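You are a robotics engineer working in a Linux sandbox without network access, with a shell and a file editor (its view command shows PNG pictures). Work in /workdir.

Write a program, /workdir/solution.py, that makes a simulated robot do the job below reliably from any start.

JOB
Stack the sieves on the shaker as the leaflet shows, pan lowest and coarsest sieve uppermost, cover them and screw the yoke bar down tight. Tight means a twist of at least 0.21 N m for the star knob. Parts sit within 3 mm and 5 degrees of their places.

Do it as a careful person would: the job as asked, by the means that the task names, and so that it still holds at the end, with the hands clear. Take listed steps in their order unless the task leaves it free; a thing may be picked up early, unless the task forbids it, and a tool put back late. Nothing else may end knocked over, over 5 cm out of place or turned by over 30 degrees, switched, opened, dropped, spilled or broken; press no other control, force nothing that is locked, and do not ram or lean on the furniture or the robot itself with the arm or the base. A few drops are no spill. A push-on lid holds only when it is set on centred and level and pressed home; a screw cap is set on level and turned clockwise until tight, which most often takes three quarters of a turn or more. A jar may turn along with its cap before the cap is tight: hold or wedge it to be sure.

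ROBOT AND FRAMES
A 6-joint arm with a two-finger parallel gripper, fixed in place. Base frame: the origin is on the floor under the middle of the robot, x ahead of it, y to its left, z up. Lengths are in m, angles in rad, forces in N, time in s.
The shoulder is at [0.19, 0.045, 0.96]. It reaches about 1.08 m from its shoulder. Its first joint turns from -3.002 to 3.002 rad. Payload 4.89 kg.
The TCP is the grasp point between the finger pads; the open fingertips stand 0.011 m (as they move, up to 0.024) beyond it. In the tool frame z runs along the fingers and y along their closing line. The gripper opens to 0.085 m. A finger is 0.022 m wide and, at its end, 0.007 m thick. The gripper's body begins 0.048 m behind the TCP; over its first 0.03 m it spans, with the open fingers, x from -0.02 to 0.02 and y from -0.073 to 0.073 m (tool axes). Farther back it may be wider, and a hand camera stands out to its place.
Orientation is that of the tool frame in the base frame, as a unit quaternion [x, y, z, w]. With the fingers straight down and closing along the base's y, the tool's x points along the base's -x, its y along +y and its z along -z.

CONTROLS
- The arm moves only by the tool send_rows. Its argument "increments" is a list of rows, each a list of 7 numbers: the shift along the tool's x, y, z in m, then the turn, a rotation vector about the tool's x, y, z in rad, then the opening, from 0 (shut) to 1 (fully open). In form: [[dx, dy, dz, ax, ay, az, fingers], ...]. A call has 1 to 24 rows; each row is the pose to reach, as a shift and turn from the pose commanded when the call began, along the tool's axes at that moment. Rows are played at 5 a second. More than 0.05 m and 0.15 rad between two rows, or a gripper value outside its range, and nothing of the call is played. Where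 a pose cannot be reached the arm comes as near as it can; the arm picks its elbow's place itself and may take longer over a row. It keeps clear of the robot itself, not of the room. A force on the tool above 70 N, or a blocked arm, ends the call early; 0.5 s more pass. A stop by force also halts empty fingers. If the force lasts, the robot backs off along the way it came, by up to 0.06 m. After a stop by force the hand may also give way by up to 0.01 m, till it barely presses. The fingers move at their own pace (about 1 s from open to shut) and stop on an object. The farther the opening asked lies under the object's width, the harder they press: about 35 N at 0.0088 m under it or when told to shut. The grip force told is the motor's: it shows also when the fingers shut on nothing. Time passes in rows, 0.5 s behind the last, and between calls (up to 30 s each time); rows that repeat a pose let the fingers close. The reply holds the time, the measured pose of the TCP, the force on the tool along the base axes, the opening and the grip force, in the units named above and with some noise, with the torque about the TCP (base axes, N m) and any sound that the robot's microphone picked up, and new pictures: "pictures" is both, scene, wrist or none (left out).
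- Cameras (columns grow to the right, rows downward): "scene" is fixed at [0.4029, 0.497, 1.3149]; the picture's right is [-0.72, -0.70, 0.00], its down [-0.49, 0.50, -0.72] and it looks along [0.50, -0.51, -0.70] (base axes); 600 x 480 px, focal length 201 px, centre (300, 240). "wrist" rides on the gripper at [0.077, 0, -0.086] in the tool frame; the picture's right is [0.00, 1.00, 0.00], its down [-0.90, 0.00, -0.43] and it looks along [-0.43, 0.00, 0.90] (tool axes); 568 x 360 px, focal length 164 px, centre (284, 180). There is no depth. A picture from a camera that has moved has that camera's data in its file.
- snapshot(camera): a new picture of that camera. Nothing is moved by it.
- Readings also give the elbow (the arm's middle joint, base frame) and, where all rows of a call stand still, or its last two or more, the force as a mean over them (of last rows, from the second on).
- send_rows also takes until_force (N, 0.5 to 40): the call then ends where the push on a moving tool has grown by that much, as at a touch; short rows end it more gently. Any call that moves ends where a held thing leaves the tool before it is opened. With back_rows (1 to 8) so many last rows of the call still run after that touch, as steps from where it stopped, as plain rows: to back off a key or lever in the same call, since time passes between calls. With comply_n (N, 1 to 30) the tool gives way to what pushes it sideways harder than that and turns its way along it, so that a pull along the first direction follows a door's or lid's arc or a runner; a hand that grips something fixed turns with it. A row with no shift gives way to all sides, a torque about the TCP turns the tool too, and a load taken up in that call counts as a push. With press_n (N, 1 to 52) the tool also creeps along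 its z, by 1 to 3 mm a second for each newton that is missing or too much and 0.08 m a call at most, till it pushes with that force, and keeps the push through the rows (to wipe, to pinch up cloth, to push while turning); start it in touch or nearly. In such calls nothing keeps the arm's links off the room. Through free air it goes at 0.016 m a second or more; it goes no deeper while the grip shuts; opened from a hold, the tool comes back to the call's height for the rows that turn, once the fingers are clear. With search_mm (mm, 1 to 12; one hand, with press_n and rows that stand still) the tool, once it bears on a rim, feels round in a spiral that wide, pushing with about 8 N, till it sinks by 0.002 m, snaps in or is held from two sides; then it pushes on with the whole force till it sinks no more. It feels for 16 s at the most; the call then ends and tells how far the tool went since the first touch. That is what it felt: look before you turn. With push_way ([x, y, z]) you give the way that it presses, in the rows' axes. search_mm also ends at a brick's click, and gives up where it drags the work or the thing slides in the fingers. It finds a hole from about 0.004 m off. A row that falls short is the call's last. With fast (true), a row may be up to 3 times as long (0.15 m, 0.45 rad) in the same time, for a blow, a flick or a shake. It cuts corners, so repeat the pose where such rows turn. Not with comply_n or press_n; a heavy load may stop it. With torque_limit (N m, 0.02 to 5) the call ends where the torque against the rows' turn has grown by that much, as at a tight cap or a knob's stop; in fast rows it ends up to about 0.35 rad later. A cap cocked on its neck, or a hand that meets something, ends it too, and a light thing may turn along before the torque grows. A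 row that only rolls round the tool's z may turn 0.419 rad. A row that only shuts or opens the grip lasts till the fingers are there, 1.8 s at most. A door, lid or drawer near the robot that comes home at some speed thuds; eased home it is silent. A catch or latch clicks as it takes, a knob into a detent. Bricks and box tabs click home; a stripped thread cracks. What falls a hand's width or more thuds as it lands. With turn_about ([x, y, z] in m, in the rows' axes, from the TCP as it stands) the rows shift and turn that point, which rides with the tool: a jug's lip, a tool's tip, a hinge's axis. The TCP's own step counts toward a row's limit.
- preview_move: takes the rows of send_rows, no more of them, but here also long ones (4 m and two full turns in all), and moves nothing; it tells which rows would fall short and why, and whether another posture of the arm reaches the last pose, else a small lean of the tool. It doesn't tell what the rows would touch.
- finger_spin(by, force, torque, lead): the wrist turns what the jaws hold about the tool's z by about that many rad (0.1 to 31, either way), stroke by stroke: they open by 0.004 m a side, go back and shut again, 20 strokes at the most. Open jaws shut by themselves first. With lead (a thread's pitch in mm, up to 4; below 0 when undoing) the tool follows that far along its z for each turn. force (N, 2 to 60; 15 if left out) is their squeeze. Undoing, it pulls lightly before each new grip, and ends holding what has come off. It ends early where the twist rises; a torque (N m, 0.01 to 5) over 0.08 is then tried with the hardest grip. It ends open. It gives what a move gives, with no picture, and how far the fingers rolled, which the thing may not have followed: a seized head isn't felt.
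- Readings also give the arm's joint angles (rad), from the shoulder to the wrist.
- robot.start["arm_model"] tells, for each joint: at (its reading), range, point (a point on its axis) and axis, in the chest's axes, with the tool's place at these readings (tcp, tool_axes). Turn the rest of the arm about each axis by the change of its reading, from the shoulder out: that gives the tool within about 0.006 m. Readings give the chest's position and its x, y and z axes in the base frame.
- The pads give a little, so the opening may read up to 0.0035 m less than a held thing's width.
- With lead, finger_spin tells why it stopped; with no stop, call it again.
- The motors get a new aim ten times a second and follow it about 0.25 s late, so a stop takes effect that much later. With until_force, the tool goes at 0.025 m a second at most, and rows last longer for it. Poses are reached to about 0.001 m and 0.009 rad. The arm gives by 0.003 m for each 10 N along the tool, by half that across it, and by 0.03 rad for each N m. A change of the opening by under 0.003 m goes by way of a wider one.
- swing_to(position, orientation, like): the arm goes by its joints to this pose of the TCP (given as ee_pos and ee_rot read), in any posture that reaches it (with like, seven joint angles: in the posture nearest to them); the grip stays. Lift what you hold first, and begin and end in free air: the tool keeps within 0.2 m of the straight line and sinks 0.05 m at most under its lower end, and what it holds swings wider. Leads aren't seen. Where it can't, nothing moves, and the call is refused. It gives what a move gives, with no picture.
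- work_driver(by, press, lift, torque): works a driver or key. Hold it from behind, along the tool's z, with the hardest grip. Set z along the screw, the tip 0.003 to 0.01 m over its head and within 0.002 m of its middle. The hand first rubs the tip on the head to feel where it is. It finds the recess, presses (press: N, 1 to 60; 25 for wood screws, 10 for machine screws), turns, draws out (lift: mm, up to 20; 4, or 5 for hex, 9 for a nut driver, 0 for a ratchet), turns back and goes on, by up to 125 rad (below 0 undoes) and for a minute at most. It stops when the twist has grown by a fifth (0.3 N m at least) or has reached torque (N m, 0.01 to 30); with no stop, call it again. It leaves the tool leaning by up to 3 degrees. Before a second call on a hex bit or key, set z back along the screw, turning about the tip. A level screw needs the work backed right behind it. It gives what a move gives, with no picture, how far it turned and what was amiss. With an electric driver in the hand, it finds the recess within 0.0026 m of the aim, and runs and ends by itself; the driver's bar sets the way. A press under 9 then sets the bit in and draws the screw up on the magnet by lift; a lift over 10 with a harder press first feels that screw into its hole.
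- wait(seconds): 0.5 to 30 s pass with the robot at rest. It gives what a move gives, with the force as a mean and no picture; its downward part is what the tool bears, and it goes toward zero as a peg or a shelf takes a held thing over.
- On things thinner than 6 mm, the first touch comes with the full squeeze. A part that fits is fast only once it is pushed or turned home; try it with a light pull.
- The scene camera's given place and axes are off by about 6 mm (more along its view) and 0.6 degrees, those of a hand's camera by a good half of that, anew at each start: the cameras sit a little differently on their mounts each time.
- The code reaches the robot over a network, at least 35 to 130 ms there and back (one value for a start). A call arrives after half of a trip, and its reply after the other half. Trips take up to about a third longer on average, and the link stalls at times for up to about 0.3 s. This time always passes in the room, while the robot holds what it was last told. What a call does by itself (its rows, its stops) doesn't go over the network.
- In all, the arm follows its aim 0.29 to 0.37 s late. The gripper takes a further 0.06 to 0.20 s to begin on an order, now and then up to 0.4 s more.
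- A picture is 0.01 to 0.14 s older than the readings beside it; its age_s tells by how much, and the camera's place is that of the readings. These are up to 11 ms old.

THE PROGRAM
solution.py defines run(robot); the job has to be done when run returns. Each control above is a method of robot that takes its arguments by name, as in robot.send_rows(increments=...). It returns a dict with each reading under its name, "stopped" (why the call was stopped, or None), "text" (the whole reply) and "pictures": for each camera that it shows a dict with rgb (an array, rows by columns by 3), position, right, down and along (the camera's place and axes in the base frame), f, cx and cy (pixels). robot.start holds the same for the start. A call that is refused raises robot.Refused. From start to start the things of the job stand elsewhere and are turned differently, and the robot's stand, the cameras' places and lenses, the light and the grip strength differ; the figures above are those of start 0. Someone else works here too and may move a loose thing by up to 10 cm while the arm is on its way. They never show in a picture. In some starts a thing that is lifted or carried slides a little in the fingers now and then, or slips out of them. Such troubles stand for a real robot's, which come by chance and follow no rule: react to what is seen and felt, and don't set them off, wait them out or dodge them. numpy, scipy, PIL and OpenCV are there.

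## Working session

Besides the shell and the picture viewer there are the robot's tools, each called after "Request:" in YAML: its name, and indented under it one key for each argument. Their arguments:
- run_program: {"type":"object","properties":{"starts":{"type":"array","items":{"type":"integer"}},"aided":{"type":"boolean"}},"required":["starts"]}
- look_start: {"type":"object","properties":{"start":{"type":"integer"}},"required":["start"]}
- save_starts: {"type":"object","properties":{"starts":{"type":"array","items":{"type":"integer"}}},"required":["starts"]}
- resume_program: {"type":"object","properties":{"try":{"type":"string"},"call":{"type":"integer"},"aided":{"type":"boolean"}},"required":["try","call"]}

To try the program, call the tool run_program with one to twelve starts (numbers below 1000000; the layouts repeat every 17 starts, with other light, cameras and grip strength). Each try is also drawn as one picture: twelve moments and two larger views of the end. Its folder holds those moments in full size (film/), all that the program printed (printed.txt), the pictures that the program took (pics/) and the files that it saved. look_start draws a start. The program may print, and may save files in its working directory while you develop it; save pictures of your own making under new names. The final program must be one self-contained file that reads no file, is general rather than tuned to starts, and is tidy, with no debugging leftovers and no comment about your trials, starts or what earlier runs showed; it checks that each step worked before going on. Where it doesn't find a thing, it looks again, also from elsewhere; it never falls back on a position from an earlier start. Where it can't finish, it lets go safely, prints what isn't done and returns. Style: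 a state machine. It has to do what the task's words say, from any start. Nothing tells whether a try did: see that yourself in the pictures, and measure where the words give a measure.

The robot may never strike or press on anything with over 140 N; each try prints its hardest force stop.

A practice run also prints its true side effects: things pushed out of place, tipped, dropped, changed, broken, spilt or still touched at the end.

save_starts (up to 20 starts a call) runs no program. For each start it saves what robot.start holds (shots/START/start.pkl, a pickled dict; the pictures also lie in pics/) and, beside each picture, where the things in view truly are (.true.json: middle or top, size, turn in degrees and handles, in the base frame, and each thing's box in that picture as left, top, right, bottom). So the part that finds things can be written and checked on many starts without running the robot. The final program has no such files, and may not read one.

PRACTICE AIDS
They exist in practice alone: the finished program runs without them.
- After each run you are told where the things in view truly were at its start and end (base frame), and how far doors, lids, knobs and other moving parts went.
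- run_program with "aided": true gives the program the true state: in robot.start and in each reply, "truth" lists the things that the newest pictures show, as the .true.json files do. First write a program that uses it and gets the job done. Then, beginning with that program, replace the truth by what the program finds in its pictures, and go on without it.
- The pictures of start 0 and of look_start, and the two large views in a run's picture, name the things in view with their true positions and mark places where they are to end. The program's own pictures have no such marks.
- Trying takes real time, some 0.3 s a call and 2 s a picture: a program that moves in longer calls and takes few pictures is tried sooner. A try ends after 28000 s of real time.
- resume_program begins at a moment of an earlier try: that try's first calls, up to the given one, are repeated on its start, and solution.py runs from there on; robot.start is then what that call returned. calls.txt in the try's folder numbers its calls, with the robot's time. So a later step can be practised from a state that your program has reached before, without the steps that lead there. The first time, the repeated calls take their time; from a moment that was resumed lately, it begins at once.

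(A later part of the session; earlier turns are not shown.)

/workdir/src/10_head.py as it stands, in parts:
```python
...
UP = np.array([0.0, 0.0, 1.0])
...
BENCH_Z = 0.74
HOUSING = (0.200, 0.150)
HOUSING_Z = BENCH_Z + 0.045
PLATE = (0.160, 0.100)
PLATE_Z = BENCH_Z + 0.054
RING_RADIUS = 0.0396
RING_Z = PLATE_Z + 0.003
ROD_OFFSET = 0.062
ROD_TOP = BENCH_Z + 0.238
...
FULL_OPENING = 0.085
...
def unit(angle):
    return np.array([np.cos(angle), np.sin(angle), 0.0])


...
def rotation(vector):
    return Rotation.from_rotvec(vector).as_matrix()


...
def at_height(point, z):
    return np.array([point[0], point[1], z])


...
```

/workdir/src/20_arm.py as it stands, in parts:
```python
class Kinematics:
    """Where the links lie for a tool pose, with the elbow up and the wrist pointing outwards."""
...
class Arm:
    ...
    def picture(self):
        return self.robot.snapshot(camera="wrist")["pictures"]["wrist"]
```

Request:
run_program:
  starts: [0,2,4,5,7,9,10,11,13,14,15,18]
  aided: true

```text
start 0: the program ran to its end; ended at 41 s after 22 calls; force stops 0; side effects: none; picture: runs/011_start0/film.png
truly, at the start (base frame, m): catch pan middle [1.007, -0.261, 0.757], turned -133.0 degrees; dust sieve middle [0.507, 0.257, 0.757], turned -138.0 degrees; sand sieve middle [0.621, -0.176, 0.757], turned -120.0 degrees; grit sieve middle [0.572, 0.362, 0.757], turned -165.0 degrees; gravel sieve middle [0.869, -0.379, 0.757], turned -61.0 degrees; sieve cover middle [0.539, -0.06, 0.755], turned -42.0 degrees; yoke bar middle [0.796, -0.15, 0.748], turned 73.0 degrees; star knob middle [0.471, 0.165, 0.749], turned -11.0 degrees; star knob middle [0.357, 0.161, 0.749], turned 127.0 degrees
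truly, at the end (base frame, m): catch pan middle [1.007, -0.261, 0.757], turned -133.0 degrees; dust sieve middle [0.507, 0.257, 0.757], turned -138.0 degrees; sand sieve middle [0.621, -0.176, 0.757], turned -120.0 degrees; grit sieve middle [0.572, 0.362, 0.757], turned -165.0 degrees; gravel sieve middle [0.869, -0.379, 0.757], turned -61.0 degrees; sieve cover middle [0.539, -0.06, 0.755], turned -42.0 degrees; yoke bar middle [0.796, -0.15, 0.748], turned 73.0 degrees; star knob middle [0.471, 0.165, 0.749], turned -11.0 degrees; star knob middle [0.357, 0.161, 0.749], turned 127.0 degrees; leaflet middle [0.887, 0.129, 0.873], turned -45.0 degrees

start 2: the program ran to its end; ended at 40 s after 22 calls; force stops 0; side effects: none; picture: runs/011_start2/film.png
truly, at the start (base frame, m): catch pan middle [0.743, -0.264, 0.757], turned -56.0 degrees; dust sieve middle [0.622, 0.295, 0.757], turned 105.0 degrees; sand sieve middle [0.865, -0.049, 0.757], turned 39.0 degrees; grit sieve middle [0.398, 0.374, 0.757], turned -59.0 degrees; gravel sieve middle [0.682, -0.139, 0.757], turned -133.0 degrees; sieve cover middle [0.535, -0.063, 0.755], turned 25.0 degrees; yoke bar middle [0.952, -0.156, 0.748], turned -124.0 degrees; star knob middle [0.526, 0.201, 0.749], turned 24.0 degrees; star knob middle [0.484, 0.292, 0.749], turned -5.0 degrees
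truly, at the end (base frame, m): catch pan middle [0.743, -0.264, 0.757], turned -56.0 degrees; dust sieve middle [0.622, 0.295, 0.757], turned 105.0 degrees; sand sieve middle [0.865, -0.049, 0.757], turned 39.0 degrees; grit sieve middle [0.398, 0.374, 0.757], turned -59.0 degrees; gravel sieve middle [0.682, -0.139, 0.757], turned -133.0 degrees; sieve cover middle [0.535, -0.063, 0.755], turned 25.0 degrees; yoke bar middle [0.952, -0.156, 0.748], turned -124.0 degrees; star knob middle [0.526, 0.201, 0.749], turned 24.0 degrees; star knob middle [0.484, 0.292, 0.749], turned -5.0 degrees; leaflet middle [0.857, 0.311, 0.873], turned -47.0 degrees

start 4: the program ran to its end; ended at 40 s after 22 calls; force stops 0; side effects: none; picture: runs/011_start4/film.png
truly, at the start (base frame, m): catch pan middle [1.031, -0.079, 0.757], turned -95.0 degrees; dust sieve middle [0.528, 0.287, 0.757], turned 158.0 degrees; sand sieve middle [0.547, -0.018, 0.757], turned 96.0 degrees; grit sieve middle [0.309, 0.259, 0.757], turned -156.0 degrees; gravel sieve middle [0.689, -0.085, 0.757], turned 112.0 degrees; sieve cover middle [0.421, 0.124, 0.755], turned 6.0 degrees; yoke bar middle [0.854, -0.082, 0.748], turned 47.0 degrees; star knob middle [0.422, 0.46, 0.749], turned 80.0 degrees; star knob middle [0.397, 0.398, 0.749], turned -26.0 degrees
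truly, at the end (base frame, m): catch pan middle [1.031, -0.079, 0.757], turned -95.0 degrees; dust sieve middle [0.528, 0.287, 0.757], turned 158.0 degrees; sand sieve middle [0.547, -0.018, 0.757], turned 96.0 degrees; grit sieve middle [0.309, 0.259, 0.757], turned -156.0 degrees; gravel sieve middle [0.689, -0.085, 0.757], turned 112.0 degrees; sieve cover middle [0.421, 0.124, 0.755], turned 6.0 degrees; yoke bar middle [0.854, -0.082, 0.748], turned 47.0 degrees; star knob middle [0.422, 0.46, 0.749], turned 80.0 degrees; star knob middle [0.397, 0.398, 0.749], turned -26.0 degrees; leaflet middle [0.877, 0.257, 0.873], turned -54.0 degrees

start 5: the program ran to its end; ended at 39 s after 22 calls; force stops 0; side effects: none; picture: runs/011_start5/film.png
truly, at the start (base frame, m): catch pan middle [0.566, -0.085, 0.757], turned 139.0 degrees; dust sieve middle [0.219, 0.315, 0.757], turned -146.0 degrees; sand sieve middle [0.718, 0.103, 0.757], turned 54.0 degrees; grit sieve middle [0.353, 0.114, 0.757], turned 5.0 degrees; gravel sieve middle [0.456, -0.003, 0.757], turned 52.0 degrees; sieve cover middle [0.338, 0.442, 0.755], turned -32.0 degrees; yoke bar middle [0.796, -0.093, 0.748], turned -72.0 degrees; star knob middle [0.526, 0.346, 0.749], turned 76.0 degrees; star knob middle [0.472, 0.457, 0.749], turned -124.0 degrees
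truly, at the end (base frame, m): catch pan middle [0.566, -0.085, 0.757], turned 139.0 degrees; dust sieve middle [0.219, 0.315, 0.757], turned -146.0 degrees; sand sieve middle [0.718, 0.103, 0.757], turned 54.0 degrees; grit sieve middle [0.353, 0.114, 0.757], turned 5.0 degrees; gravel sieve middle [0.456, -0.003, 0.757], turned 52.0 degrees; sieve cover middle [0.338, 0.442, 0.755], turned -32.0 degrees; yoke bar middle [0.796, -0.093, 0.748], turned -72.0 degrees; star knob middle [0.526, 0.346, 0.749], turned 76.0 degrees; star knob middle [0.472, 0.457, 0.749], turned -124.0 degrees; leaflet middle [0.804, 0.377, 0.873], turned -33.0 degrees

start 7: the program ran to its end; ended at 41 s after 22 calls; force stops 0; side effects: none; picture: runs/011_start7/film.png
truly, at the start (base frame, m): catch pan middle [0.848, -0.201, 0.757], turned 41.0 degrees; dust sieve middle [0.507, 0.343, 0.757], turned -42.0 degrees; sand sieve middle [0.863, -0.018, 0.757], turned 47.0 degrees; grit sieve middle [0.33, 0.271, 0.757], turned -53.0 degrees; gravel sieve middle [0.744, -0.095, 0.757], turned 100.0 degrees; sieve cover middle [0.47, 0.212, 0.755], turned -54.0 degrees; yoke bar middle [1.0, -0.094, 0.748], turned -142.0 degrees; star knob middle [0.562, 0.148, 0.749], turned 29.0 degrees; star knob middle [0.411, 0.424, 0.749], turned -90.0 degrees
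truly, at the end (base frame, m): catch pan middle [0.848, -0.201, 0.757], turned 41.0 degrees; dust sieve middle [0.507, 0.343, 0.757], turned -42.0 degrees; sand sieve middle [0.863, -0.018, 0.757], turned 47.0 degrees; grit sieve middle [0.33, 0.271, 0.757], turned -53.0 degrees; gravel sieve middle [0.744, -0.095, 0.757], turned 100.0 degrees; sieve cover middle [0.47, 0.212, 0.755], turned -54.0 degrees; yoke bar middle [1.0, -0.094, 0.748], turned -142.0 degrees; star knob middle [0.562, 0.148, 0.749], turned 29.0 degrees; star knob middle [0.411, 0.424, 0.749], turned -90.0 degrees; leaflet middle [0.834, 0.445, 0.873], turned -45.0 degrees

start 9: the program ran to its end; ended at 40 s after 22 calls; force stops 0; side effects: none; picture: runs/011_start9/film.png
truly, at the start (base frame, m): catch pan middle [0.574, 0.06, 0.757], turned 34.0 degrees; dust sieve middle [0.481, 0.43, 0.757], turned 60.0 degrees; sand sieve middle [0.764, 0.009, 0.757], turned 96.0 degrees; grit sieve middle [0.369, 0.558, 0.757], turned -111.0 degrees; gravel sieve middle [0.858, -0.117, 0.757], turned -68.0 degrees; sieve cover middle [0.387, 0.284, 0.755], turned -162.0 degrees; yoke bar middle [1.001, 0.045, 0.748], turned -93.0 degrees; star knob middle [0.589, 0.406, 0.749], turned 42.0 degrees; star knob middle [0.281, 0.326, 0.749], turned -152.0 degrees
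truly, at the end (base frame, m): catch pan middle [0.574, 0.06, 0.757], turned 34.0 degrees; dust sieve middle [0.481, 0.43, 0.757], turned 60.0 degrees; sand sieve middle [0.764, 0.009, 0.757], turned 96.0 degrees; grit sieve middle [0.369, 0.558, 0.757], turned -111.0 degrees; gravel sieve middle [0.858, -0.117, 0.757], turned -68.0 degrees; sieve cover middle [0.387, 0.284, 0.755], turned -162.0 degrees; yoke bar middle [1.001, 0.045, 0.748], turned -93.0 degrees; star knob middle [0.589, 0.406, 0.749], turned 42.0 degrees; star knob middle [0.281, 0.326, 0.749], turned -152.0 degrees; leaflet middle [0.844, 0.356, 0.873], turned -49.0 degrees

start 10: the program ran to its end; ended at 40 s after 22 calls; force stops 0; side effects: none; picture: runs/011_start10/film.png
truly, at the start (base frame, m): catch pan middle [1.045, -0.116, 0.757], turned -109.0 degrees; dust sieve middle [0.675, 0.534, 0.757], turned -56.0 degrees; sand sieve middle [0.585, 0.064, 0.757], turned 9.0 degrees; grit sieve middle [0.457, 0.409, 0.757], turned -139.0 degrees; gravel sieve middle [0.768, -0.031, 0.757], turned 70.0 degrees; sieve cover middle [0.503, 0.259, 0.755], turned 91.0 degrees; yoke bar middle [0.943, 0.062, 0.748], turned 147.0 degrees; star knob middle [0.712, 0.368, 0.749], turned -21.0 degrees; star knob middle [0.537, 0.492, 0.749], turned 18.0 degrees
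truly, at the end (base frame, m): catch pan middle [1.045, -0.116, 0.757], turned -109.0 degrees; dust sieve middle [0.675, 0.534, 0.757], turned -56.0 degrees; sand sieve middle [0.585, 0.064, 0.757], turned 9.0 degrees; grit sieve middle [0.457, 0.409, 0.757], turned -139.0 degrees; gravel sieve middle [0.768, -0.031, 0.757], turned 70.0 degrees; sieve cover middle [0.503, 0.259, 0.755], turned 91.0 degrees; yoke bar middle [0.943, 0.062, 0.748], turned 147.0 degrees; star knob middle [0.712, 0.368, 0.749], turned -21.0 degrees; star knob middle [0.537, 0.492, 0.749], turned 18.0 degrees; leaflet middle [0.939, 0.371, 0.873], turned -53.0 degrees

start 11: the program ran to its end; ended at 43 s after 22 calls; force stops 0; side effects: none; picture: runs/011_start11/film.png
truly, at the start (base frame, m): catch pan middle [0.896, -0.215, 0.757], turned 89.0 degrees; dust sieve middle [0.586, 0.403, 0.757], turned 17.0 degrees; sand sieve middle [0.891, 0.147, 0.757], turned 24.0 degrees; grit sieve middle [0.371, 0.403, 0.757], turned -130.0 degrees; gravel sieve middle [0.59, 0.015, 0.757], turned -147.0 degrees; sieve cover middle [0.478, 0.297, 0.755], turned -120.0 degrees; yoke bar middle [0.866, -0.071, 0.748], turned -155.0 degrees; star knob middle [0.79, 0.291, 0.749], turned -160.0 degrees; star knob middle [0.487, 0.533, 0.749], turned -166.0 degrees
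truly, at the end (base frame, m): catch pan middle [0.896, -0.215, 0.757], turned 89.0 degrees; dust sieve middle [0.586, 0.403, 0.757], turned 17.0 degrees; sand sieve middle [0.891, 0.147, 0.757], turned 24.0 degrees; grit sieve middle [0.371, 0.403, 0.757], turned -130.0 degrees; gravel sieve middle [0.59, 0.015, 0.757], turned -147.0 degrees; sieve cover middle [0.478, 0.297, 0.755], turned -120.0 degrees; yoke bar middle [0.866, -0.071, 0.748], turned -155.0 degrees; star knob middle [0.79, 0.291, 0.749], turned -160.0 degrees; star knob middle [0.487, 0.533, 0.749], turned -166.0 degrees; leaflet middle [0.963, 0.341, 0.873], turned -43.0 degrees

start 13: the program ran to its end; ended at 38 s after 22 calls; force stops 0; side effects: none; picture: runs/011_start13/film.png
truly, at the start (base frame, m): catch pan middle [0.76, -0.105, 0.757], turned 115.0 degrees; dust sieve middle [0.399, 0.374, 0.757], turned -161.0 degrees; sand sieve middle [0.624, -0.038, 0.757], turned 98.0 degrees; grit sieve middle [0.472, 0.535, 0.757], turned -35.0 degrees; gravel sieve middle [0.484, 0.007, 0.757], turned 165.0 degrees; sieve cover middle [0.266, 0.315, 0.755], turned 112.0 degrees; yoke bar middle [0.824, 0.043, 0.748], turned -32.0 degrees; star knob middle [0.27, 0.519, 0.749], turned 141.0 degrees; star knob middle [0.311, 0.468, 0.749], turned 125.0 degrees
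truly, at the end (base frame, m): catch pan middle [0.76, -0.105, 0.757], turned 115.0 degrees; dust sieve middle [0.399, 0.374, 0.757], turned -161.0 degrees; sand sieve middle [0.624, -0.038, 0.757], turned 98.0 degrees; grit sieve middle [0.472, 0.535, 0.757], turned -35.0 degrees; gravel sieve middle [0.484, 0.007, 0.757], turned 165.0 degrees; sieve cover middle [0.266, 0.315, 0.755], turned 112.0 degrees; yoke bar middle [0.824, 0.043, 0.748], turned -32.0 degrees; star knob middle [0.27, 0.519, 0.749], turned 141.0 degrees; star knob middle [0.311, 0.468, 0.749], turned 125.0 degrees; leaflet middle [0.779, 0.408, 0.873], turned -54.0 degrees

start 14: the program ran to its end; ended at 41 s after 22 calls; force stops 0; side effects: none; picture: runs/011_start14/film.png
truly, at the start (base frame, m): catch pan middle [0.773, -0.239, 0.757], turned -147.0 degrees; dust sieve middle [0.29, 0.252, 0.757], turned 3.0 degrees; sand sieve middle [0.821, 0.024, 0.757], turned 140.0 degrees; grit sieve middle [0.492, -0.006, 0.757], turned -149.0 degrees; gravel sieve middle [0.976, -0.24, 0.757], turned -99.0 degrees; sieve cover middle [0.618, -0.128, 0.755], turned 17.0 degrees; yoke bar middle [0.893, -0.112, 0.748], turned -144.0 degrees; star knob middle [0.534, 0.213, 0.749], turned 96.0 degrees; star knob middle [0.401, 0.297, 0.749], turned 123.0 degrees
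truly, at the end (base frame, m): catch pan middle [0.773, -0.239, 0.757], turned -147.0 degrees; dust sieve middle [0.29, 0.252, 0.757], turned 3.0 degrees; sand sieve middle [0.821, 0.024, 0.757], turned 140.0 degrees; grit sieve middle [0.492, -0.006, 0.757], turned -149.0 degrees; gravel sieve middle [0.976, -0.24, 0.757], turned -99.0 degrees; sieve cover middle [0.618, -0.128, 0.755], turned 17.0 degrees; yoke bar middle [0.893, -0.112, 0.748], turned -144.0 degrees; star knob middle [0.534, 0.213, 0.749], turned 96.0 degrees; star knob middle [0.401, 0.297, 0.749], turned 123.0 degrees; leaflet middle [0.824, 0.329, 0.873], turned -50.0 degrees

start 15: the program ran to its end; ended at 39 s after 22 calls; force stops 0; side effects: none; picture: runs/011_start15/film.png
truly, at the start (base frame, m): catch pan middle [0.808, 0.075, 0.757], turned 65.0 degrees; dust sieve middle [0.412, 0.308, 0.757], turned -147.0 degrees; sand sieve middle [0.493, 0.042, 0.757], turned 82.0 degrees; grit sieve middle [0.486, 0.544, 0.757], turned -173.0 degrees; gravel sieve middle [0.665, -0.078, 0.757], turned -138.0 degrees; sieve cover middle [0.346, 0.143, 0.755], turned -12.0 degrees; yoke bar middle [0.864, -0.032, 0.748], turned -117.0 degrees; star knob middle [0.4, 0.425, 0.749], turned 174.0 degrees; star knob middle [0.652, 0.333, 0.749], turned -77.0 degrees
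truly, at the end (base frame, m): catch pan middle [0.808, 0.075, 0.757], turned 65.0 degrees; dust sieve middle [0.412, 0.308, 0.757], turned -147.0 degrees; sand sieve middle [0.493, 0.042, 0.757], turned 82.0 degrees; grit sieve middle [0.486, 0.544, 0.757], turned -173.0 degrees; gravel sieve middle [0.665, -0.078, 0.757], turned -138.0 degrees; sieve cover middle [0.346, 0.143, 0.755], turned -12.0 degrees; yoke bar middle [0.864, -0.032, 0.748], turned -117.0 degrees; star knob middle [0.4, 0.425, 0.749], turned 174.0 degrees; star knob middle [0.652, 0.333, 0.749], turned -77.0 degrees; leaflet middle [0.863, 0.368, 0.873], turned -36.0 degrees

start 18: the program ran to its end; ended at 42 s after 22 calls; force stops 0; side effects: none; picture: runs/011_start18/film.png
truly, at the start (base frame, m): catch pan middle [0.85, -0.13, 0.757], turned -96.0 degrees; dust sieve middle [0.473, 0.332, 0.757], turned -41.0 degrees; sand sieve middle [0.945, 0.035, 0.757], turned 54.0 degrees; grit sieve middle [0.304, 0.262, 0.757], turned -104.0 degrees; gravel sieve middle [0.581, 0.02, 0.757], turned -52.0 degrees; sieve cover middle [0.426, 0.204, 0.755], turned -121.0 degrees; yoke bar middle [0.744, 0.044, 0.748], turned 40.0 degrees; star knob middle [0.345, 0.357, 0.749], turned 25.0 degrees; star knob middle [0.38, 0.525, 0.749], turned -45.0 degrees
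truly, at the end (base frame, m): catch pan middle [0.85, -0.13, 0.757], turned -96.0 degrees; dust sieve middle [0.473, 0.332, 0.757], turned -41.0 degrees; sand sieve middle [0.945, 0.035, 0.757], turned 54.0 degrees; grit sieve middle [0.304, 0.262, 0.757], turned -104.0 degrees; gravel sieve middle [0.581, 0.02, 0.757], turned -52.0 degrees; sieve cover middle [0.426, 0.204, 0.755], turned -121.0 degrees; yoke bar middle [0.744, 0.044, 0.748], turned 40.0 degrees; star knob middle [0.345, 0.357, 0.749], turned 25.0 degrees; star knob middle [0.38, 0.525, 0.749], turned -45.0 degrees; leaflet middle [0.736, 0.39, 0.873], turned -32.0 degrees
```

```bash
cd /workdir; cat > src/30_view.py <<'E'
def brassiness(rgb):
    red, green, blue = np.moveaxis(rgb, -1, 0)
    return (np.minimum(red, 1.25 * green) - blue) / (red + green + blue + 0.15)


def tealness(rgb):
    red, green, blue = np.moveaxis(rgb, -1, 0)
    return (np.minimum(green, 1.1 * blue) - red - np.maximum(blue - 1.3 * green, 0)) / (red + green + blue + 0.3)


def brightness(rgb):
    return rgb.mean(axis=-1)


def fingertip_depth(opening):
    """How far the fingertips stand beyond the TCP."""
    return 0.024 - 0.013 * (opening / FULL_OPENING) ** 2


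class Camera:
    """What is learnt about the wrist camera: how it sits on its mount, and the bench's grey."""

    def __init__(self):
        self.mount = np.zeros(6)
        self.grey = None


class View:
    """A wrist picture with colours relative to the bench's grey, and the tool pose it was taken at."""

    def __init__(self, picture, camera, tool_place, tool_axes, opening):
        self.camera = camera
        self.raw = picture["rgb"]
        if camera.grey is None:
            camera.grey = np.median(self.raw[40:190, 150:-150].reshape(-1, 3), axis=0)
        self.given_place = np.array(picture["position"], float)
        self.given_axes = Rotation.from_matrix(
            np.stack([picture["right"], picture["down"], picture["along"]], axis=1)).as_matrix()
        self.focal = picture["f"]
        self.centre = np.array([picture["cx"], picture["cy"]]) - 0.5
        self.tool_place, self.tool_axes, self.opening = tool_place, tool_axes, opening
        self.refresh()

    def refresh(self):
        self.rgb = (self.raw / self.camera.grey).astype(np.float32)
        self.place, self.axes = self.pose(self.camera.mount)
        self.free = self.free_of_hand()

    def pose(self, mount):
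        return self.given_place + self.given_axes @ mount[:3], self.given_axes @ rotation(mount[3:])

    def project(self, points, mount=None):
        place, axes = (self.place, self.axes) if mount is None else self.pose(mount)
        local = (points - place) @ axes
        return self.centre + self.focal * local[..., :2] / np.maximum(local[..., 2:], 1e-3)

    def rays(self, pixels, mount=None):
        axes = self.axes if mount is None else self.pose(mount)[1]
        flat = (pixels - self.centre) / self.focal
        return np.concatenate([flat, np.ones_like(flat[..., :1])], axis=-1) @ axes.T

    def on_level(self, pixels, z):
        rays = self.rays(np.asarray(pixels, float))
        return self.place + rays * (z - self.place[2]) / rays[..., 2:]

    def outline(self, points):
        return cv2.convexHull(np.clip(self.project(points), -5000, 5000).round().astype(np.int32))

    def free_of_hand(self):
        """1 where the picture is not covered by the gripper."""
        half, tip = self.opening / 2, fingertip_depth(self.opening)
        pad = [(0.011, half, tip), (0.011, half + 0.009, tip), (0.011, half, tip - 0.04),
               (0.011, half + 0.014, tip - 0.035)]
        links = [(0.018, half + 0.002, tip - 0.04), (0.014, half + 0.031, tip - 0.042),
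                 (0.015, half * 0.4 + 0.056, -0.075), (0.018, 0.006, -0.075)]
        body = [(0.02, 0.0, -0.066), (0.02, 0.03, -0.066), (0.036, 0.03, -0.09), (0.036, 0.0, -0.09)]
        free = np.ones(self.raw.shape[:2], np.uint8)
        for corners in (pad, links, body):
            for side in (1, -1):
                solid = np.array([(x * face, y * side, z) for x, y, z in corners for face in (1, -1)])
                cv2.fillConvexPoly(free, self.outline(self.tool_place + solid @ self.tool_axes.T), 0)
        return cv2.erode(free, np.ones((5, 5), np.uint8), borderType=cv2.BORDER_CONSTANT, borderValue=0)

    def sample(self, image, pixels):
        """Interpolated values of an image at a 2-D grid of pixel places."""
        return cv2.remap(image, pixels.astype(np.float32), None, cv2.INTER_LINEAR)

    def sees(self, pixels, mask=None):
        mask = self.free if mask is None else mask
        columns, rows = np.moveaxis(np.round(pixels).astype(int), -1, 0)
        return mask[np.clip(rows, 0, mask.shape[0] - 1), np.clip(columns, 0, mask.shape[1] - 1)] > 0


class Grid:
    """A level raster over the bench, onto which pictures are rectified."""

    def __init__(self, middle, half_size, cell):
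        self.cell = cell
        count = int(half_size / cell)
        steps = np.arange(-count, count + 1) * cell
        self.xs, self.ys = middle[0] + steps, middle[1] + steps

    def points(self, z):
        return np.stack(np.broadcast_arrays(self.xs[None, :], self.ys[:, None], z), axis=-1)

    def point(self, index, z):
        return np.array([self.xs[index[1]], self.ys[index[0]], z])

    def kernel_axes(self, half_size, yaw=0.0):
        """Coordinates along and across yaw of the cells of a filter kernel."""
        count = int(np.ceil(half_size / self.cell))
        steps = np.arange(-count, count + 1) * self.cell
        x, y = steps[None, :], steps[:, None]
        return x * np.cos(yaw) + y * np.sin(yaw), y * np.cos(yaw) - x * np.sin(yaw)


def mean_under(image, region):
    return cv2.filter2D(image.astype(np.float32), -1, (region / region.sum()).astype(np.float32),
                        borderType=cv2.BORDER_CONSTANT)


def peak(score):
    return np.unravel_index(np.argmax(score), score.shape)


def circle(radius, z, count=72):
    """Points on a level circle, and the outward normals."""
    angles = np.linspace(0, 2 * np.pi, count, endpoint=False)
    normals = np.stack([np.cos(angles), np.sin(angles), 0 * angles], axis=1)
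    return normals * radius + UP * z, normals


def rectangle(size, z, counts, inset=0.85):
    """Points on the sides of a level rectangle, and the outward normals."""
    points, normals = [], []
    for axis, count in enumerate(counts):
        for side in (1, -1):
            normal = np.eye(3)[1 - axis] * side
            along = np.outer(np.linspace(-inset, inset, count), np.eye(3)[axis]) * size[axis] / 2
            points.append(along + normal * size[1 - axis] / 2 + UP * z)
            normals.append(np.tile(normal, (count, 1)))
    return np.vstack(points), np.vstack(normals)


def trace(view, points, tangents, outward, image, kind, span):
    """Search across a projected contour for an edge or a dark line.

    Returns the pixels found, the outward normals in the picture and how marked each find is.
    """
    pixels = view.project(points)
    along = view.project(points + 1e-4 * tangents) - pixels
    normals = np.stack([along[:, 1], -along[:, 0]], axis=1)
    normals /= np.linalg.norm(normals, axis=1, keepdims=True) + 1e-12
    normals *= np.sign(np.sum(normals * (view.project(points + 1e-4 * outward) - pixels), axis=1))[:, None]
    offsets = np.arange(-span - 2, span + 2.01, 0.25)
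    line = pixels[:, None] + normals[:, None] * offsets[None, :, None]
    profile = view.sample(image, line)
    if kind == "dark line":
        response = gaussian_filter1d(profile, 3.5, axis=1, order=2) * 16
    else:
        response = gaussian_filter1d(profile, 2.0, axis=1, order=1) * 4
        if kind == "any edge":
            response = np.linalg.norm(np.atleast_3d(response), axis=2)
        elif kind == "falling edge":
            response = -response
    response, offsets = response[:, 7:-7], offsets[7:-7]
    best = 1 + np.argmax(response[:, 1:-1] * (1 - 0.3 * (offsets[1:-1] / span) ** 2), axis=1)
    before, top, after = (response[np.arange(len(best)), best + k] for k in (-1, 0, 1))
    found = offsets[best] + 0.125 * np.clip((before - after) / np.minimum(before - 2 * top + after, -1e-9), -2, 2)
    ends = line[:, [8, len(line[0]) // 2, -9]]
    return pixels + normals * found[:, None], normals, np.maximum(top, 0) * view.sees(ends).all(axis=1)


E
cat > src/40_site.py <<'E'
@dataclass
class Shaker:
    centre: np.ndarray
    yaw: float

    @property
    def axes(self):
        """Columns: along the rods, towards the back, up."""
        return rotation(UP * self.yaw)

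    @property
    def front(self):
        return self.yaw - np.pi / 2

    def point(self, across, back, z):
        return at_height(self.centre + self.axes @ [across, back, 0.0], z)

    def rod(self, side, z=ROD_TOP):
        return self.point(side * ROD_OFFSET, 0.0, z)


def spot_shaker(view, base):
    """Match the teal frame that shows round the shaker's plate; None if it is not in view."""
    grid = Grid(base + [0.55, 0.0, 0.0], 0.8, 0.004)
    pixels = view.project(grid.points(HOUSING_Z))
    teal = np.clip(view.sample(tealness(view.rgb), pixels), 0.0, 0.1) * view.sees(pixels)
    best_score, best = 0.04, None
    for yaw in np.radians(np.arange(0, 180, 3)):
        along, across = map(np.abs, grid.kernel_axes(0.15, yaw))

        def inside(size, margin=0.0):
            return (along < size[0] / 2 + margin) & (across < size[1] / 2 + margin)

        frame = inside(HOUSING) & ~inside(PLATE)
        score = mean_under(teal, frame) - mean_under(teal, inside(HOUSING, 0.02) & ~frame)
        index = peak(score)
        if score[index] > best_score:
            centre = grid.point(index, 0.0)
            facing = unit(yaw + np.pi / 2) @ (centre - base) > 0
            best_score, best = score[index], Shaker(centre, yaw if facing else yaw + np.pi)
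    return best


@dataclass
class Matches:
    """Picture features that two views have in common."""
    first: View
    second: View
    first_pixels: np.ndarray
    second_pixels: np.ndarray

    def misfit(self, mount):
        """Distance in pixels from the epipolar constraint."""
        (place_a, axes_a), (place_b, axes_b) = self.first.pose(mount), self.second.pose(mount)
        a, b = self.first.rays(self.first_pixels, mount), self.second.rays(self.second_pixels, mount)
        baseline = place_b - place_a
        slope = np.c_[(np.cross(b, baseline) @ axes_a)[:, :2], (np.cross(baseline, a) @ axes_b)[:, :2]]
        return self.first.focal * (np.cross(a, b) @ baseline) / np.linalg.norm(slope, axis=1)

    def points(self):
        """The features' places, and the sine of the angle at which their rays cross."""
        a, b = self.first.rays(self.first_pixels), self.second.rays(self.second_pixels)
        normal = np.cross(a, b)
        square = np.sum(normal ** 2, axis=1) + 1e-12
        depth = np.sum(np.cross(self.second.place - self.first.place, b) * normal, axis=1) / square
        sine = np.sqrt(square) / np.linalg.norm(a, axis=1) / np.linalg.norm(b, axis=1)
        return self.first.place + a * depth[:, None], sine


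def match_features(views):
    sift = cv2.SIFT_create(contrastThreshold=0.015, enable_precise_upscale=True)
    features = []
    for view in views:
        grey = np.clip(brightness(view.rgb) * 120, 0, 255).astype(np.uint8)
        keys, descriptions = sift.detectAndCompute(grey, cv2.erode(view.free, np.ones((11, 11), np.uint8)))
        small = [i for i, key in enumerate(keys) if key.size < 8]
        if len(small) > 10:
            features.append((view, np.array([keys[i].pt for i in small]), descriptions[small]))
    found = []
    for i, (first, first_pixels, first_descriptions) in enumerate(features):
        for second, second_pixels, second_descriptions in features[:i]:
            pairs = np.array([(a.queryIdx, a.trainIdx)
                              for a, b in cv2.BFMatcher().knnMatch(first_descriptions, second_descriptions, k=2)
                              if a.distance < 0.72 * b.distance], int).reshape(-1, 2)
            matches = Matches(first, second, first_pixels[pairs[:, 0]], second_pixels[pairs[:, 1]])
            heights = matches.points()[0][:, 2] - BENCH_Z
            good = (np.abs(matches.misfit(first.camera.mount)) < 6) & (heights > -0.05) & (heights < 0.32)
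            if good.any():
                found.append(Matches(first, second, matches.first_pixels[good], matches.second_pixels[good]))
    return found


def calibrate(views, matches, shaker):
    """Fit the camera's mounting error and the shaker's pose to all views together.

    Returns the shaker and the share of its contours that the pictures bear out.
    """
    camera = views[0].camera
    contours = [(*rectangle(PLATE, PLATE_Z, (30, 20)), tealness, "rising edge", 0.012),
                (*circle(RING_RADIUS, RING_Z, 60), brightness, "dark line", 0.03)]
    expected_error = np.r_[[0.004] * 3, [0.007] * 3]

    def feature_misfit(mount):
        return np.concatenate([0.3 * mount / expected_error] + [m.misfit(mount) for m in matches])

    def placed(points, pose):
        return points @ rotation(UP * pose[2]).T + [pose[0], pose[1], 0.0]

    def contour_misfit(state):
        return np.concatenate([np.sum((view.project(placed(points, state[6:]), state[:6]) - pixels) * normals, axis=1)
                               for view, points, pixels, normals in traces])

    def adopt(mount):
        camera.mount = mount
        for view in views:
            view.refresh()

    adopt(least_squares(feature_misfit, camera.mount, loss="soft_l1", f_scale=0.3, x_scale=0.001).x)
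    state = np.r_[camera.mount, shaker.centre[:2], shaker.yaw]
    for span in (5.0, 3.0, 1.5):
        traces = []
        for view in views:
            for points, normals, channel, kind, faintest in contours:
                outward = normals @ rotation(UP * state[8]).T
                pixels, across, strength = trace(view, placed(points, state[6:]), np.cross(UP, outward), outward,
                                                 channel(view.rgb), kind, span)
                steep = np.linalg.norm((view.place - shaker.centre)[:2]) < 0.7 * (view.place[2] - PLATE_Z)
                good = (strength > faintest) & steep
                traces.append((view, points[good], pixels[good], across[good]))
        state = least_squares(lambda s: np.r_[feature_misfit(s[:6]), contour_misfit(s)], state,
                              loss="cauchy", f_scale=0.4, x_scale=0.001).x
        adopt(state[:6])
    misfit = np.abs(contour_misfit(state))
    return Shaker(np.array([state[6], state[7], 0.0]), state[8]), np.sum(misfit < 0.6) / max(len(misfit), 300)


E
cat > dev/lib.py <<'E'
import sys,glob,pickle,os,time
import numpy as np
np.set_printoptions(precision=4,suppress=True,linewidth=170)
exec(compile(''.join(open(f).read() for f in sorted(glob.glob('/workdir/src/*.py'))),'src','exec'),globals())
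def load(run,camera=None):
    L=pickle.load(open(f'/workdir/{run}/dev_log.pkl','rb')); camera=camera or Camera(); V=[]
    for e in L[1:]:
        p=(e['reply'].get('pictures') or {}).get('wrist')
        if p is None: continue
        l=e['last']; v=View(p,camera,np.array(l['ee_pos']),Rotation.from_quat(l['ee_rot']).as_matrix(),l['opening'])
        v.truth=e['reply'].get('truth') or []; v.tag=e['tag']; v.n=e['n']; V.append(v)
    return L,V
def alltruth(V):
    T={}
    for v in V:
        for t in v.truth: T[(t['name'],round(t['centre'][0],2),round(t['centre'][1],2))]=t
    return list(T.values())
def tile(ims,cols,path='/workdir/viz/a.png'):
    H=max(i.shape[0] for i in ims);W=max(i.shape[1] for i in ims)
    ims=[cv2.copyMakeBorder(np.ascontiguousarray(i),0,H-i.shape[0],0,W-i.shape[1],0) for i in ims]
    while len(ims)%cols: ims.append(ims[0]*0)
    cv2.imwrite(path,np.vstack([np.hstack(ims[i:i+cols]) for i in range(0,len(ims),cols)])[...,::-1])
SURVEYS=['runs/010_start16']+sorted(r[9:] for r in glob.glob('/workdir/runs/011_*'))
E
cat > dev/t_cal.py <<'E'
exec(open('/workdir/dev/lib.py').read())
out={}
for run in SURVEYS:
    L,V=load(run); K=Kinematics(L[0]['reply']); t0=time.time()
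    sh=spot_shaker(V[0],K.base); M=match_features(V)
    e=np.r_[[0.004]*3,[0.007]*3]
    m0=least_squares(lambda m:np.concatenate([0.3*m/e]+[x.misfit(m) for x in M]),np.zeros(6),loss='cauchy',f_scale=.3,x_scale=.001).x
    s2,q=calibrate(V,M,sh); m1=V[0].camera.mount.copy()
    V[0].camera.mount=np.zeros(6)
    for v in V: v.refresh()
    s3,q3=calibrate(V,[],sh); m2=V[0].camera.mount.copy()
    print(run[9:],sum(len(m.first_pixels) for m in M),s2.centre[:2],round(np.degrees(s2.yaw)%360,2),round(q,2),(m1*1e3).round(1),'sift-only',((m0-m1)*1e3).round(1),'edge-only',((m2-m1)*1e3).round(1),((s3.centre-s2.centre)[:2]*1e3).round(1),round(time.time()-t0))
    out[run]=(m1,s2.centre,s2.yaw)
pickle.dump(out,open('/workdir/dev/cal.pkl','wb'))
E
python3 dev/t_cal.py
```

```text
start16 669 [ 0.5483 -0.3002] 270.03 0.94 [ 1.7  3.4 -5.9 -0.8  1.7  1. ] sift-only [-0.2 -0.5  0.3 -0.9  0.6  0.3] edge-only [ 0.5  0.8  0.3  2.4 -1.2 -0.8] [-0. -0.] 6
start0 1342 [0.6702 0.0337] 314.98 0.8 [ 1.7  0.7  2.5 -4.6 -3.2 -4.1] sift-only [-0.1  0.5 -0.8  0.8  0.3 -0.3] edge-only [ 0.4 -1.4  0.  -3.7 -1.3 -0.4] [0. 0.] 6
start10 1159 [0.7414 0.1751] 315.03 0.83 [0.6 1.8 3.  6.5 4.3 1.8] sift-only [ 0.  -0.1 -0.6 -0.1 -0.  -0. ] edge-only [ 1.6 -2.9 -0.6 -8.6 -4.9 -1.3] [-0.   0.1] 6
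start11 808 [0.6696 0.175 ] 315.04 0.86 [ 2.9  0.8 -2.6 -0.2 -1.2  3.4] sift-only [ 0.1  0.3 -0.1  0.6 -0.2  0.1] edge-only [-0.  -0.7 -0.1 -1.9  0.3 -0.3] [ 0. -0.] 6
start13 679 [0.5295 0.1762] 314.99 0.75 [ 0.7  2.4  0.5 -3.1 -1.8 -0.9] sift-only [ 0.3  0.4 -1.   0.1 -0.6  0.1] edge-only [-0.5 -0.   0.3  0.2  1.4  0.2] [-0.  0.] 6
start14 753 [0.6353 0.0691] 315.02 0.77 [ 0.7  0.9  4.  -0.8  2.1  7.2] sift-only [ 0.   0.7 -0.6  1.3 -0.1  0. ] edge-only [-0.1 -1.2 -0.1 -3.2  0.5 -0.2] [0. 0.] 7
start15 708 [0.5997 0.1751] 315.04 0.88 [ 0.5  1.7 -1.7 -9.2  4.2  3.3] sift-only [ 0.1 -0.4  0.1 -0.1 -0.5  0.1] edge-only [-0.3 -0.6 -0.1 -1.7  1.  -0.2] [0. 0.] 6
start18 1379 [0.6356 0.2103] 315.09 0.86 [ 2.3 -0.7  4.5  0.  -5.  -3.4] sift-only [ 0.   0.1  0.   0.7 -0.2  0.2] edge-only [ 0.  -1.  -0.2 -3.1  0.4 -0.9] [0. 0.] 5
start2 844 [0.6348 0.0698] 315.04 0.82 [-1.2 -3.1 -4.8  0.4  1.   0.1] sift-only [-0.1  0.6 -0.3  1.3  0.3 -0.2] edge-only [ 0.5 -1.7 -0.3 -4.8 -1.4 -0.8] [ 0.1 -0. ] 6
start4 1162 [0.6348 0.1403] 315.06 0.84 [ 1.4 -1.  -3.   2.6  2.8  6. ] sift-only [-0.2  0.6 -0.4  1.1  0.4 -0.1] edge-only [ 0.  -1.6 -0.1 -4.2  0.3 -0.6] [ 0. -0.] 6
start5 838 [0.5293 0.1763] 314.82 0.61 [-2.   0.3 -1.3 -1.2 -4.4  2.6] sift-only [ 0.2  0.2 -0.3  0.4 -0.5  0.1] edge-only [-0.5 -1.  -0.1 -2.7  1.9 -0.5] [ 0. -0.] 9
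start7 632 [0.705  0.1402] 314.99 0.88 [ 2.5 -0.  -4.  -9.7  2.3  2.9] sift-only [-0.   0.1  0.1  0.9  0.1  0. ] edge-only [ 0.4 -0.8 -0.2 -2.4 -1.1 -0.8] [ 0. -0.] 7
start9 1032 [0.6001 0.2464] 315.08 0.9 [-0.1 -1.4  1.5  3.9 -5.2 -6.4] sift-only [ 0.2 -0.2  0.2  0.1 -0.5 -0.1] edge-only [-0.2 -0.6 -0.1 -1.7  0.6 -0.1] [0. 0.] 6
```

```bash
cd /workdir && ls -la . src dev runs && wc -l src/* dev/*.py
```

```text
.:
total 52
drwxr-xr-x  9 agent agent  4096 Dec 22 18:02 .
drwxr-xr-x 22 root  root   4096 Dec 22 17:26 ..
drwxr-xr-x  2 agent agent  4096 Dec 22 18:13 dev
drwxr-xr-x  2 agent agent  4096 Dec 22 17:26 pics
drwxr-xr-x 34 agent agent  4096 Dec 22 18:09 runs
drwxr-xr-x 19 agent agent  4096 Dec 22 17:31 shots
-rw-r--r--  1 agent agent 11483 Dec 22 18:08 solution.py
drwxr-xr-x  2 agent agent  4096 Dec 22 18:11 src
drwxr-xr-x  3 agent agent  4096 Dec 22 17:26 start0
drwxr-xr-x  2 agent agent  4096 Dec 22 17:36 viz

dev:
total 56
drwxr-xr-x 2 agent agent 4096 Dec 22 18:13 .
drwxr-xr-x 9 agent agent 4096 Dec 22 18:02 ..
-rw-r--r-- 1 agent agent 2213 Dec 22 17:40 ba.py
-rw-r--r-- 1 agent agent 3030 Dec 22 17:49 base.py
-rw-r--r-- 1 agent agent 2363 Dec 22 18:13 cal.pkl
-rw-r--r-- 1 agent agent 1630 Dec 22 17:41 geo.py
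-rw-r--r-- 1 agent agent 1008 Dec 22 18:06 hooks.py
-rw-r--r-- 1 agent agent 1274 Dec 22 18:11 lib.py
-rw-r--r-- 1 agent agent 2321 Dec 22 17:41 m1.py
-rw-r--r-- 1 agent agent  971 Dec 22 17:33 montage.py
-rw-r--r-- 1 agent agent 2166 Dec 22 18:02 survey0.py
-rw-r--r-- 1 agent agent 2218 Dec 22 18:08 survey1.py
-rw-r--r-- 1 agent agent  876 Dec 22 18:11 t_cal.py
-rw-r--r-- 1 agent agent  590 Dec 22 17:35 tile.py

runs:
total 136
drwxr-xr-x 34 agent agent 4096 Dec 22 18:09 .
drwxr-xr-x  9 agent agent 4096 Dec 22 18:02 ..
drwxr-xr-x  3 agent agent 4096 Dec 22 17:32 002_start1
drwxr-xr-x  4 agent agent 4096 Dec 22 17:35 003_start1
drwxr-xr-x  4 agent agent 4096 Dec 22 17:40 004_start1
drwxr-xr-x  4 agent agent 4096 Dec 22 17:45 005_start1
drwxr-xr-x  3 agent agent 4096 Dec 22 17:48 006_start1
drwxr-xr-x  4 agent agent 4096 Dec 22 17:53 007_start1
drwxr-xr-x  4 agent agent 4096 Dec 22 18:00 008_start1
drwxr-xr-x  4 agent agent 4096 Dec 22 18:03 009_start0
drwxr-xr-x  4 agent agent 4096 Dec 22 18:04 009_start10
drwxr-xr-x  4 agent agent 4096 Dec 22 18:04 009_start11
drwxr-xr-x  4 agent agent 4096 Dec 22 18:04 009_start12
drwxr-xr-x  4 agent agent 4096 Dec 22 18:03 009_start2
drwxr-xr-x  4 agent agent 4096 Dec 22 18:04 009_start3
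drwxr-xr-x  4 agent agent 4096 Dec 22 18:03 009_start4
drwxr-xr-x  4 agent agent 4096 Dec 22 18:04 009_start5
drwxr-xr-x  4 agent agent 4096 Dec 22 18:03 009_start6
drwxr-xr-x  4 agent agent 4096 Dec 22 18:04 009_start7
drwxr-xr-x  4 agent agent 4096 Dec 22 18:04 009_start8
drwxr-xr-x  4 agent agent 4096 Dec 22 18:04 009_start9
drwxr-xr-x  4 agent agent 4096 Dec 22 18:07 010_start16
drwxr-xr-x  4 agent agent 4096 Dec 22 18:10 011_start0
drwxr-xr-x  4 agent agent 4096 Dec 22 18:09 011_start10
drwxr-xr-x  4 agent agent 4096 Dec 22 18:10 011_start11
drwxr-xr-x  4 agent agent 4096 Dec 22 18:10 011_start13
drwxr-xr-x  4 agent agent 4096 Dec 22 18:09 011_start14
drwxr-xr-x  4 agent agent 4096 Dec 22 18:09 011_start15
drwxr-xr-x  4 agent agent 4096 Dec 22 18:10 011_start18
drwxr-xr-x  4 agent agent 4096 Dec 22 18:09 011_start2
drwxr-xr-x  4 agent agent 4096 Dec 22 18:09 011_start4
drwxr-xr-x  4 agent agent 4096 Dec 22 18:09 011_start5
drwxr-xr-x  4 agent agent 4096 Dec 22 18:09 011_start7
drwxr-xr-x  4 agent agent 4096 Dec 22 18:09 011_start9

src:
total 36
drwxr-xr-x 2 agent agent 4096 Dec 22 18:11 .
drwxr-xr-x 9 agent agent 4096 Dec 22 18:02 ..
-rw-r--r-- 1 agent agent 1739 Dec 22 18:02 10_head.py
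-rw-r--r-- 1 agent agent 6518 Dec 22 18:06 20_arm.py
-rw-r--r-- 1 agent agent 7699 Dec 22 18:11 30_view.py
-rw-r--r-- 1 agent agent 6286 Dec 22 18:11 40_site.py
   68 src/10_head.py
  139 src/20_arm.py
  173 src/30_view.py
  136 src/40_site.py
   42 dev/ba.py
   58 dev/base.py
   32 dev/geo.py
   20 dev/hooks.py
   23 dev/lib.py
   37 dev/m1.py
   20 dev/montage.py
   39 dev/survey0.py
   42 dev/survey1.py
   14 dev/t_cal.py
   10 dev/tile.py
  853 total
```

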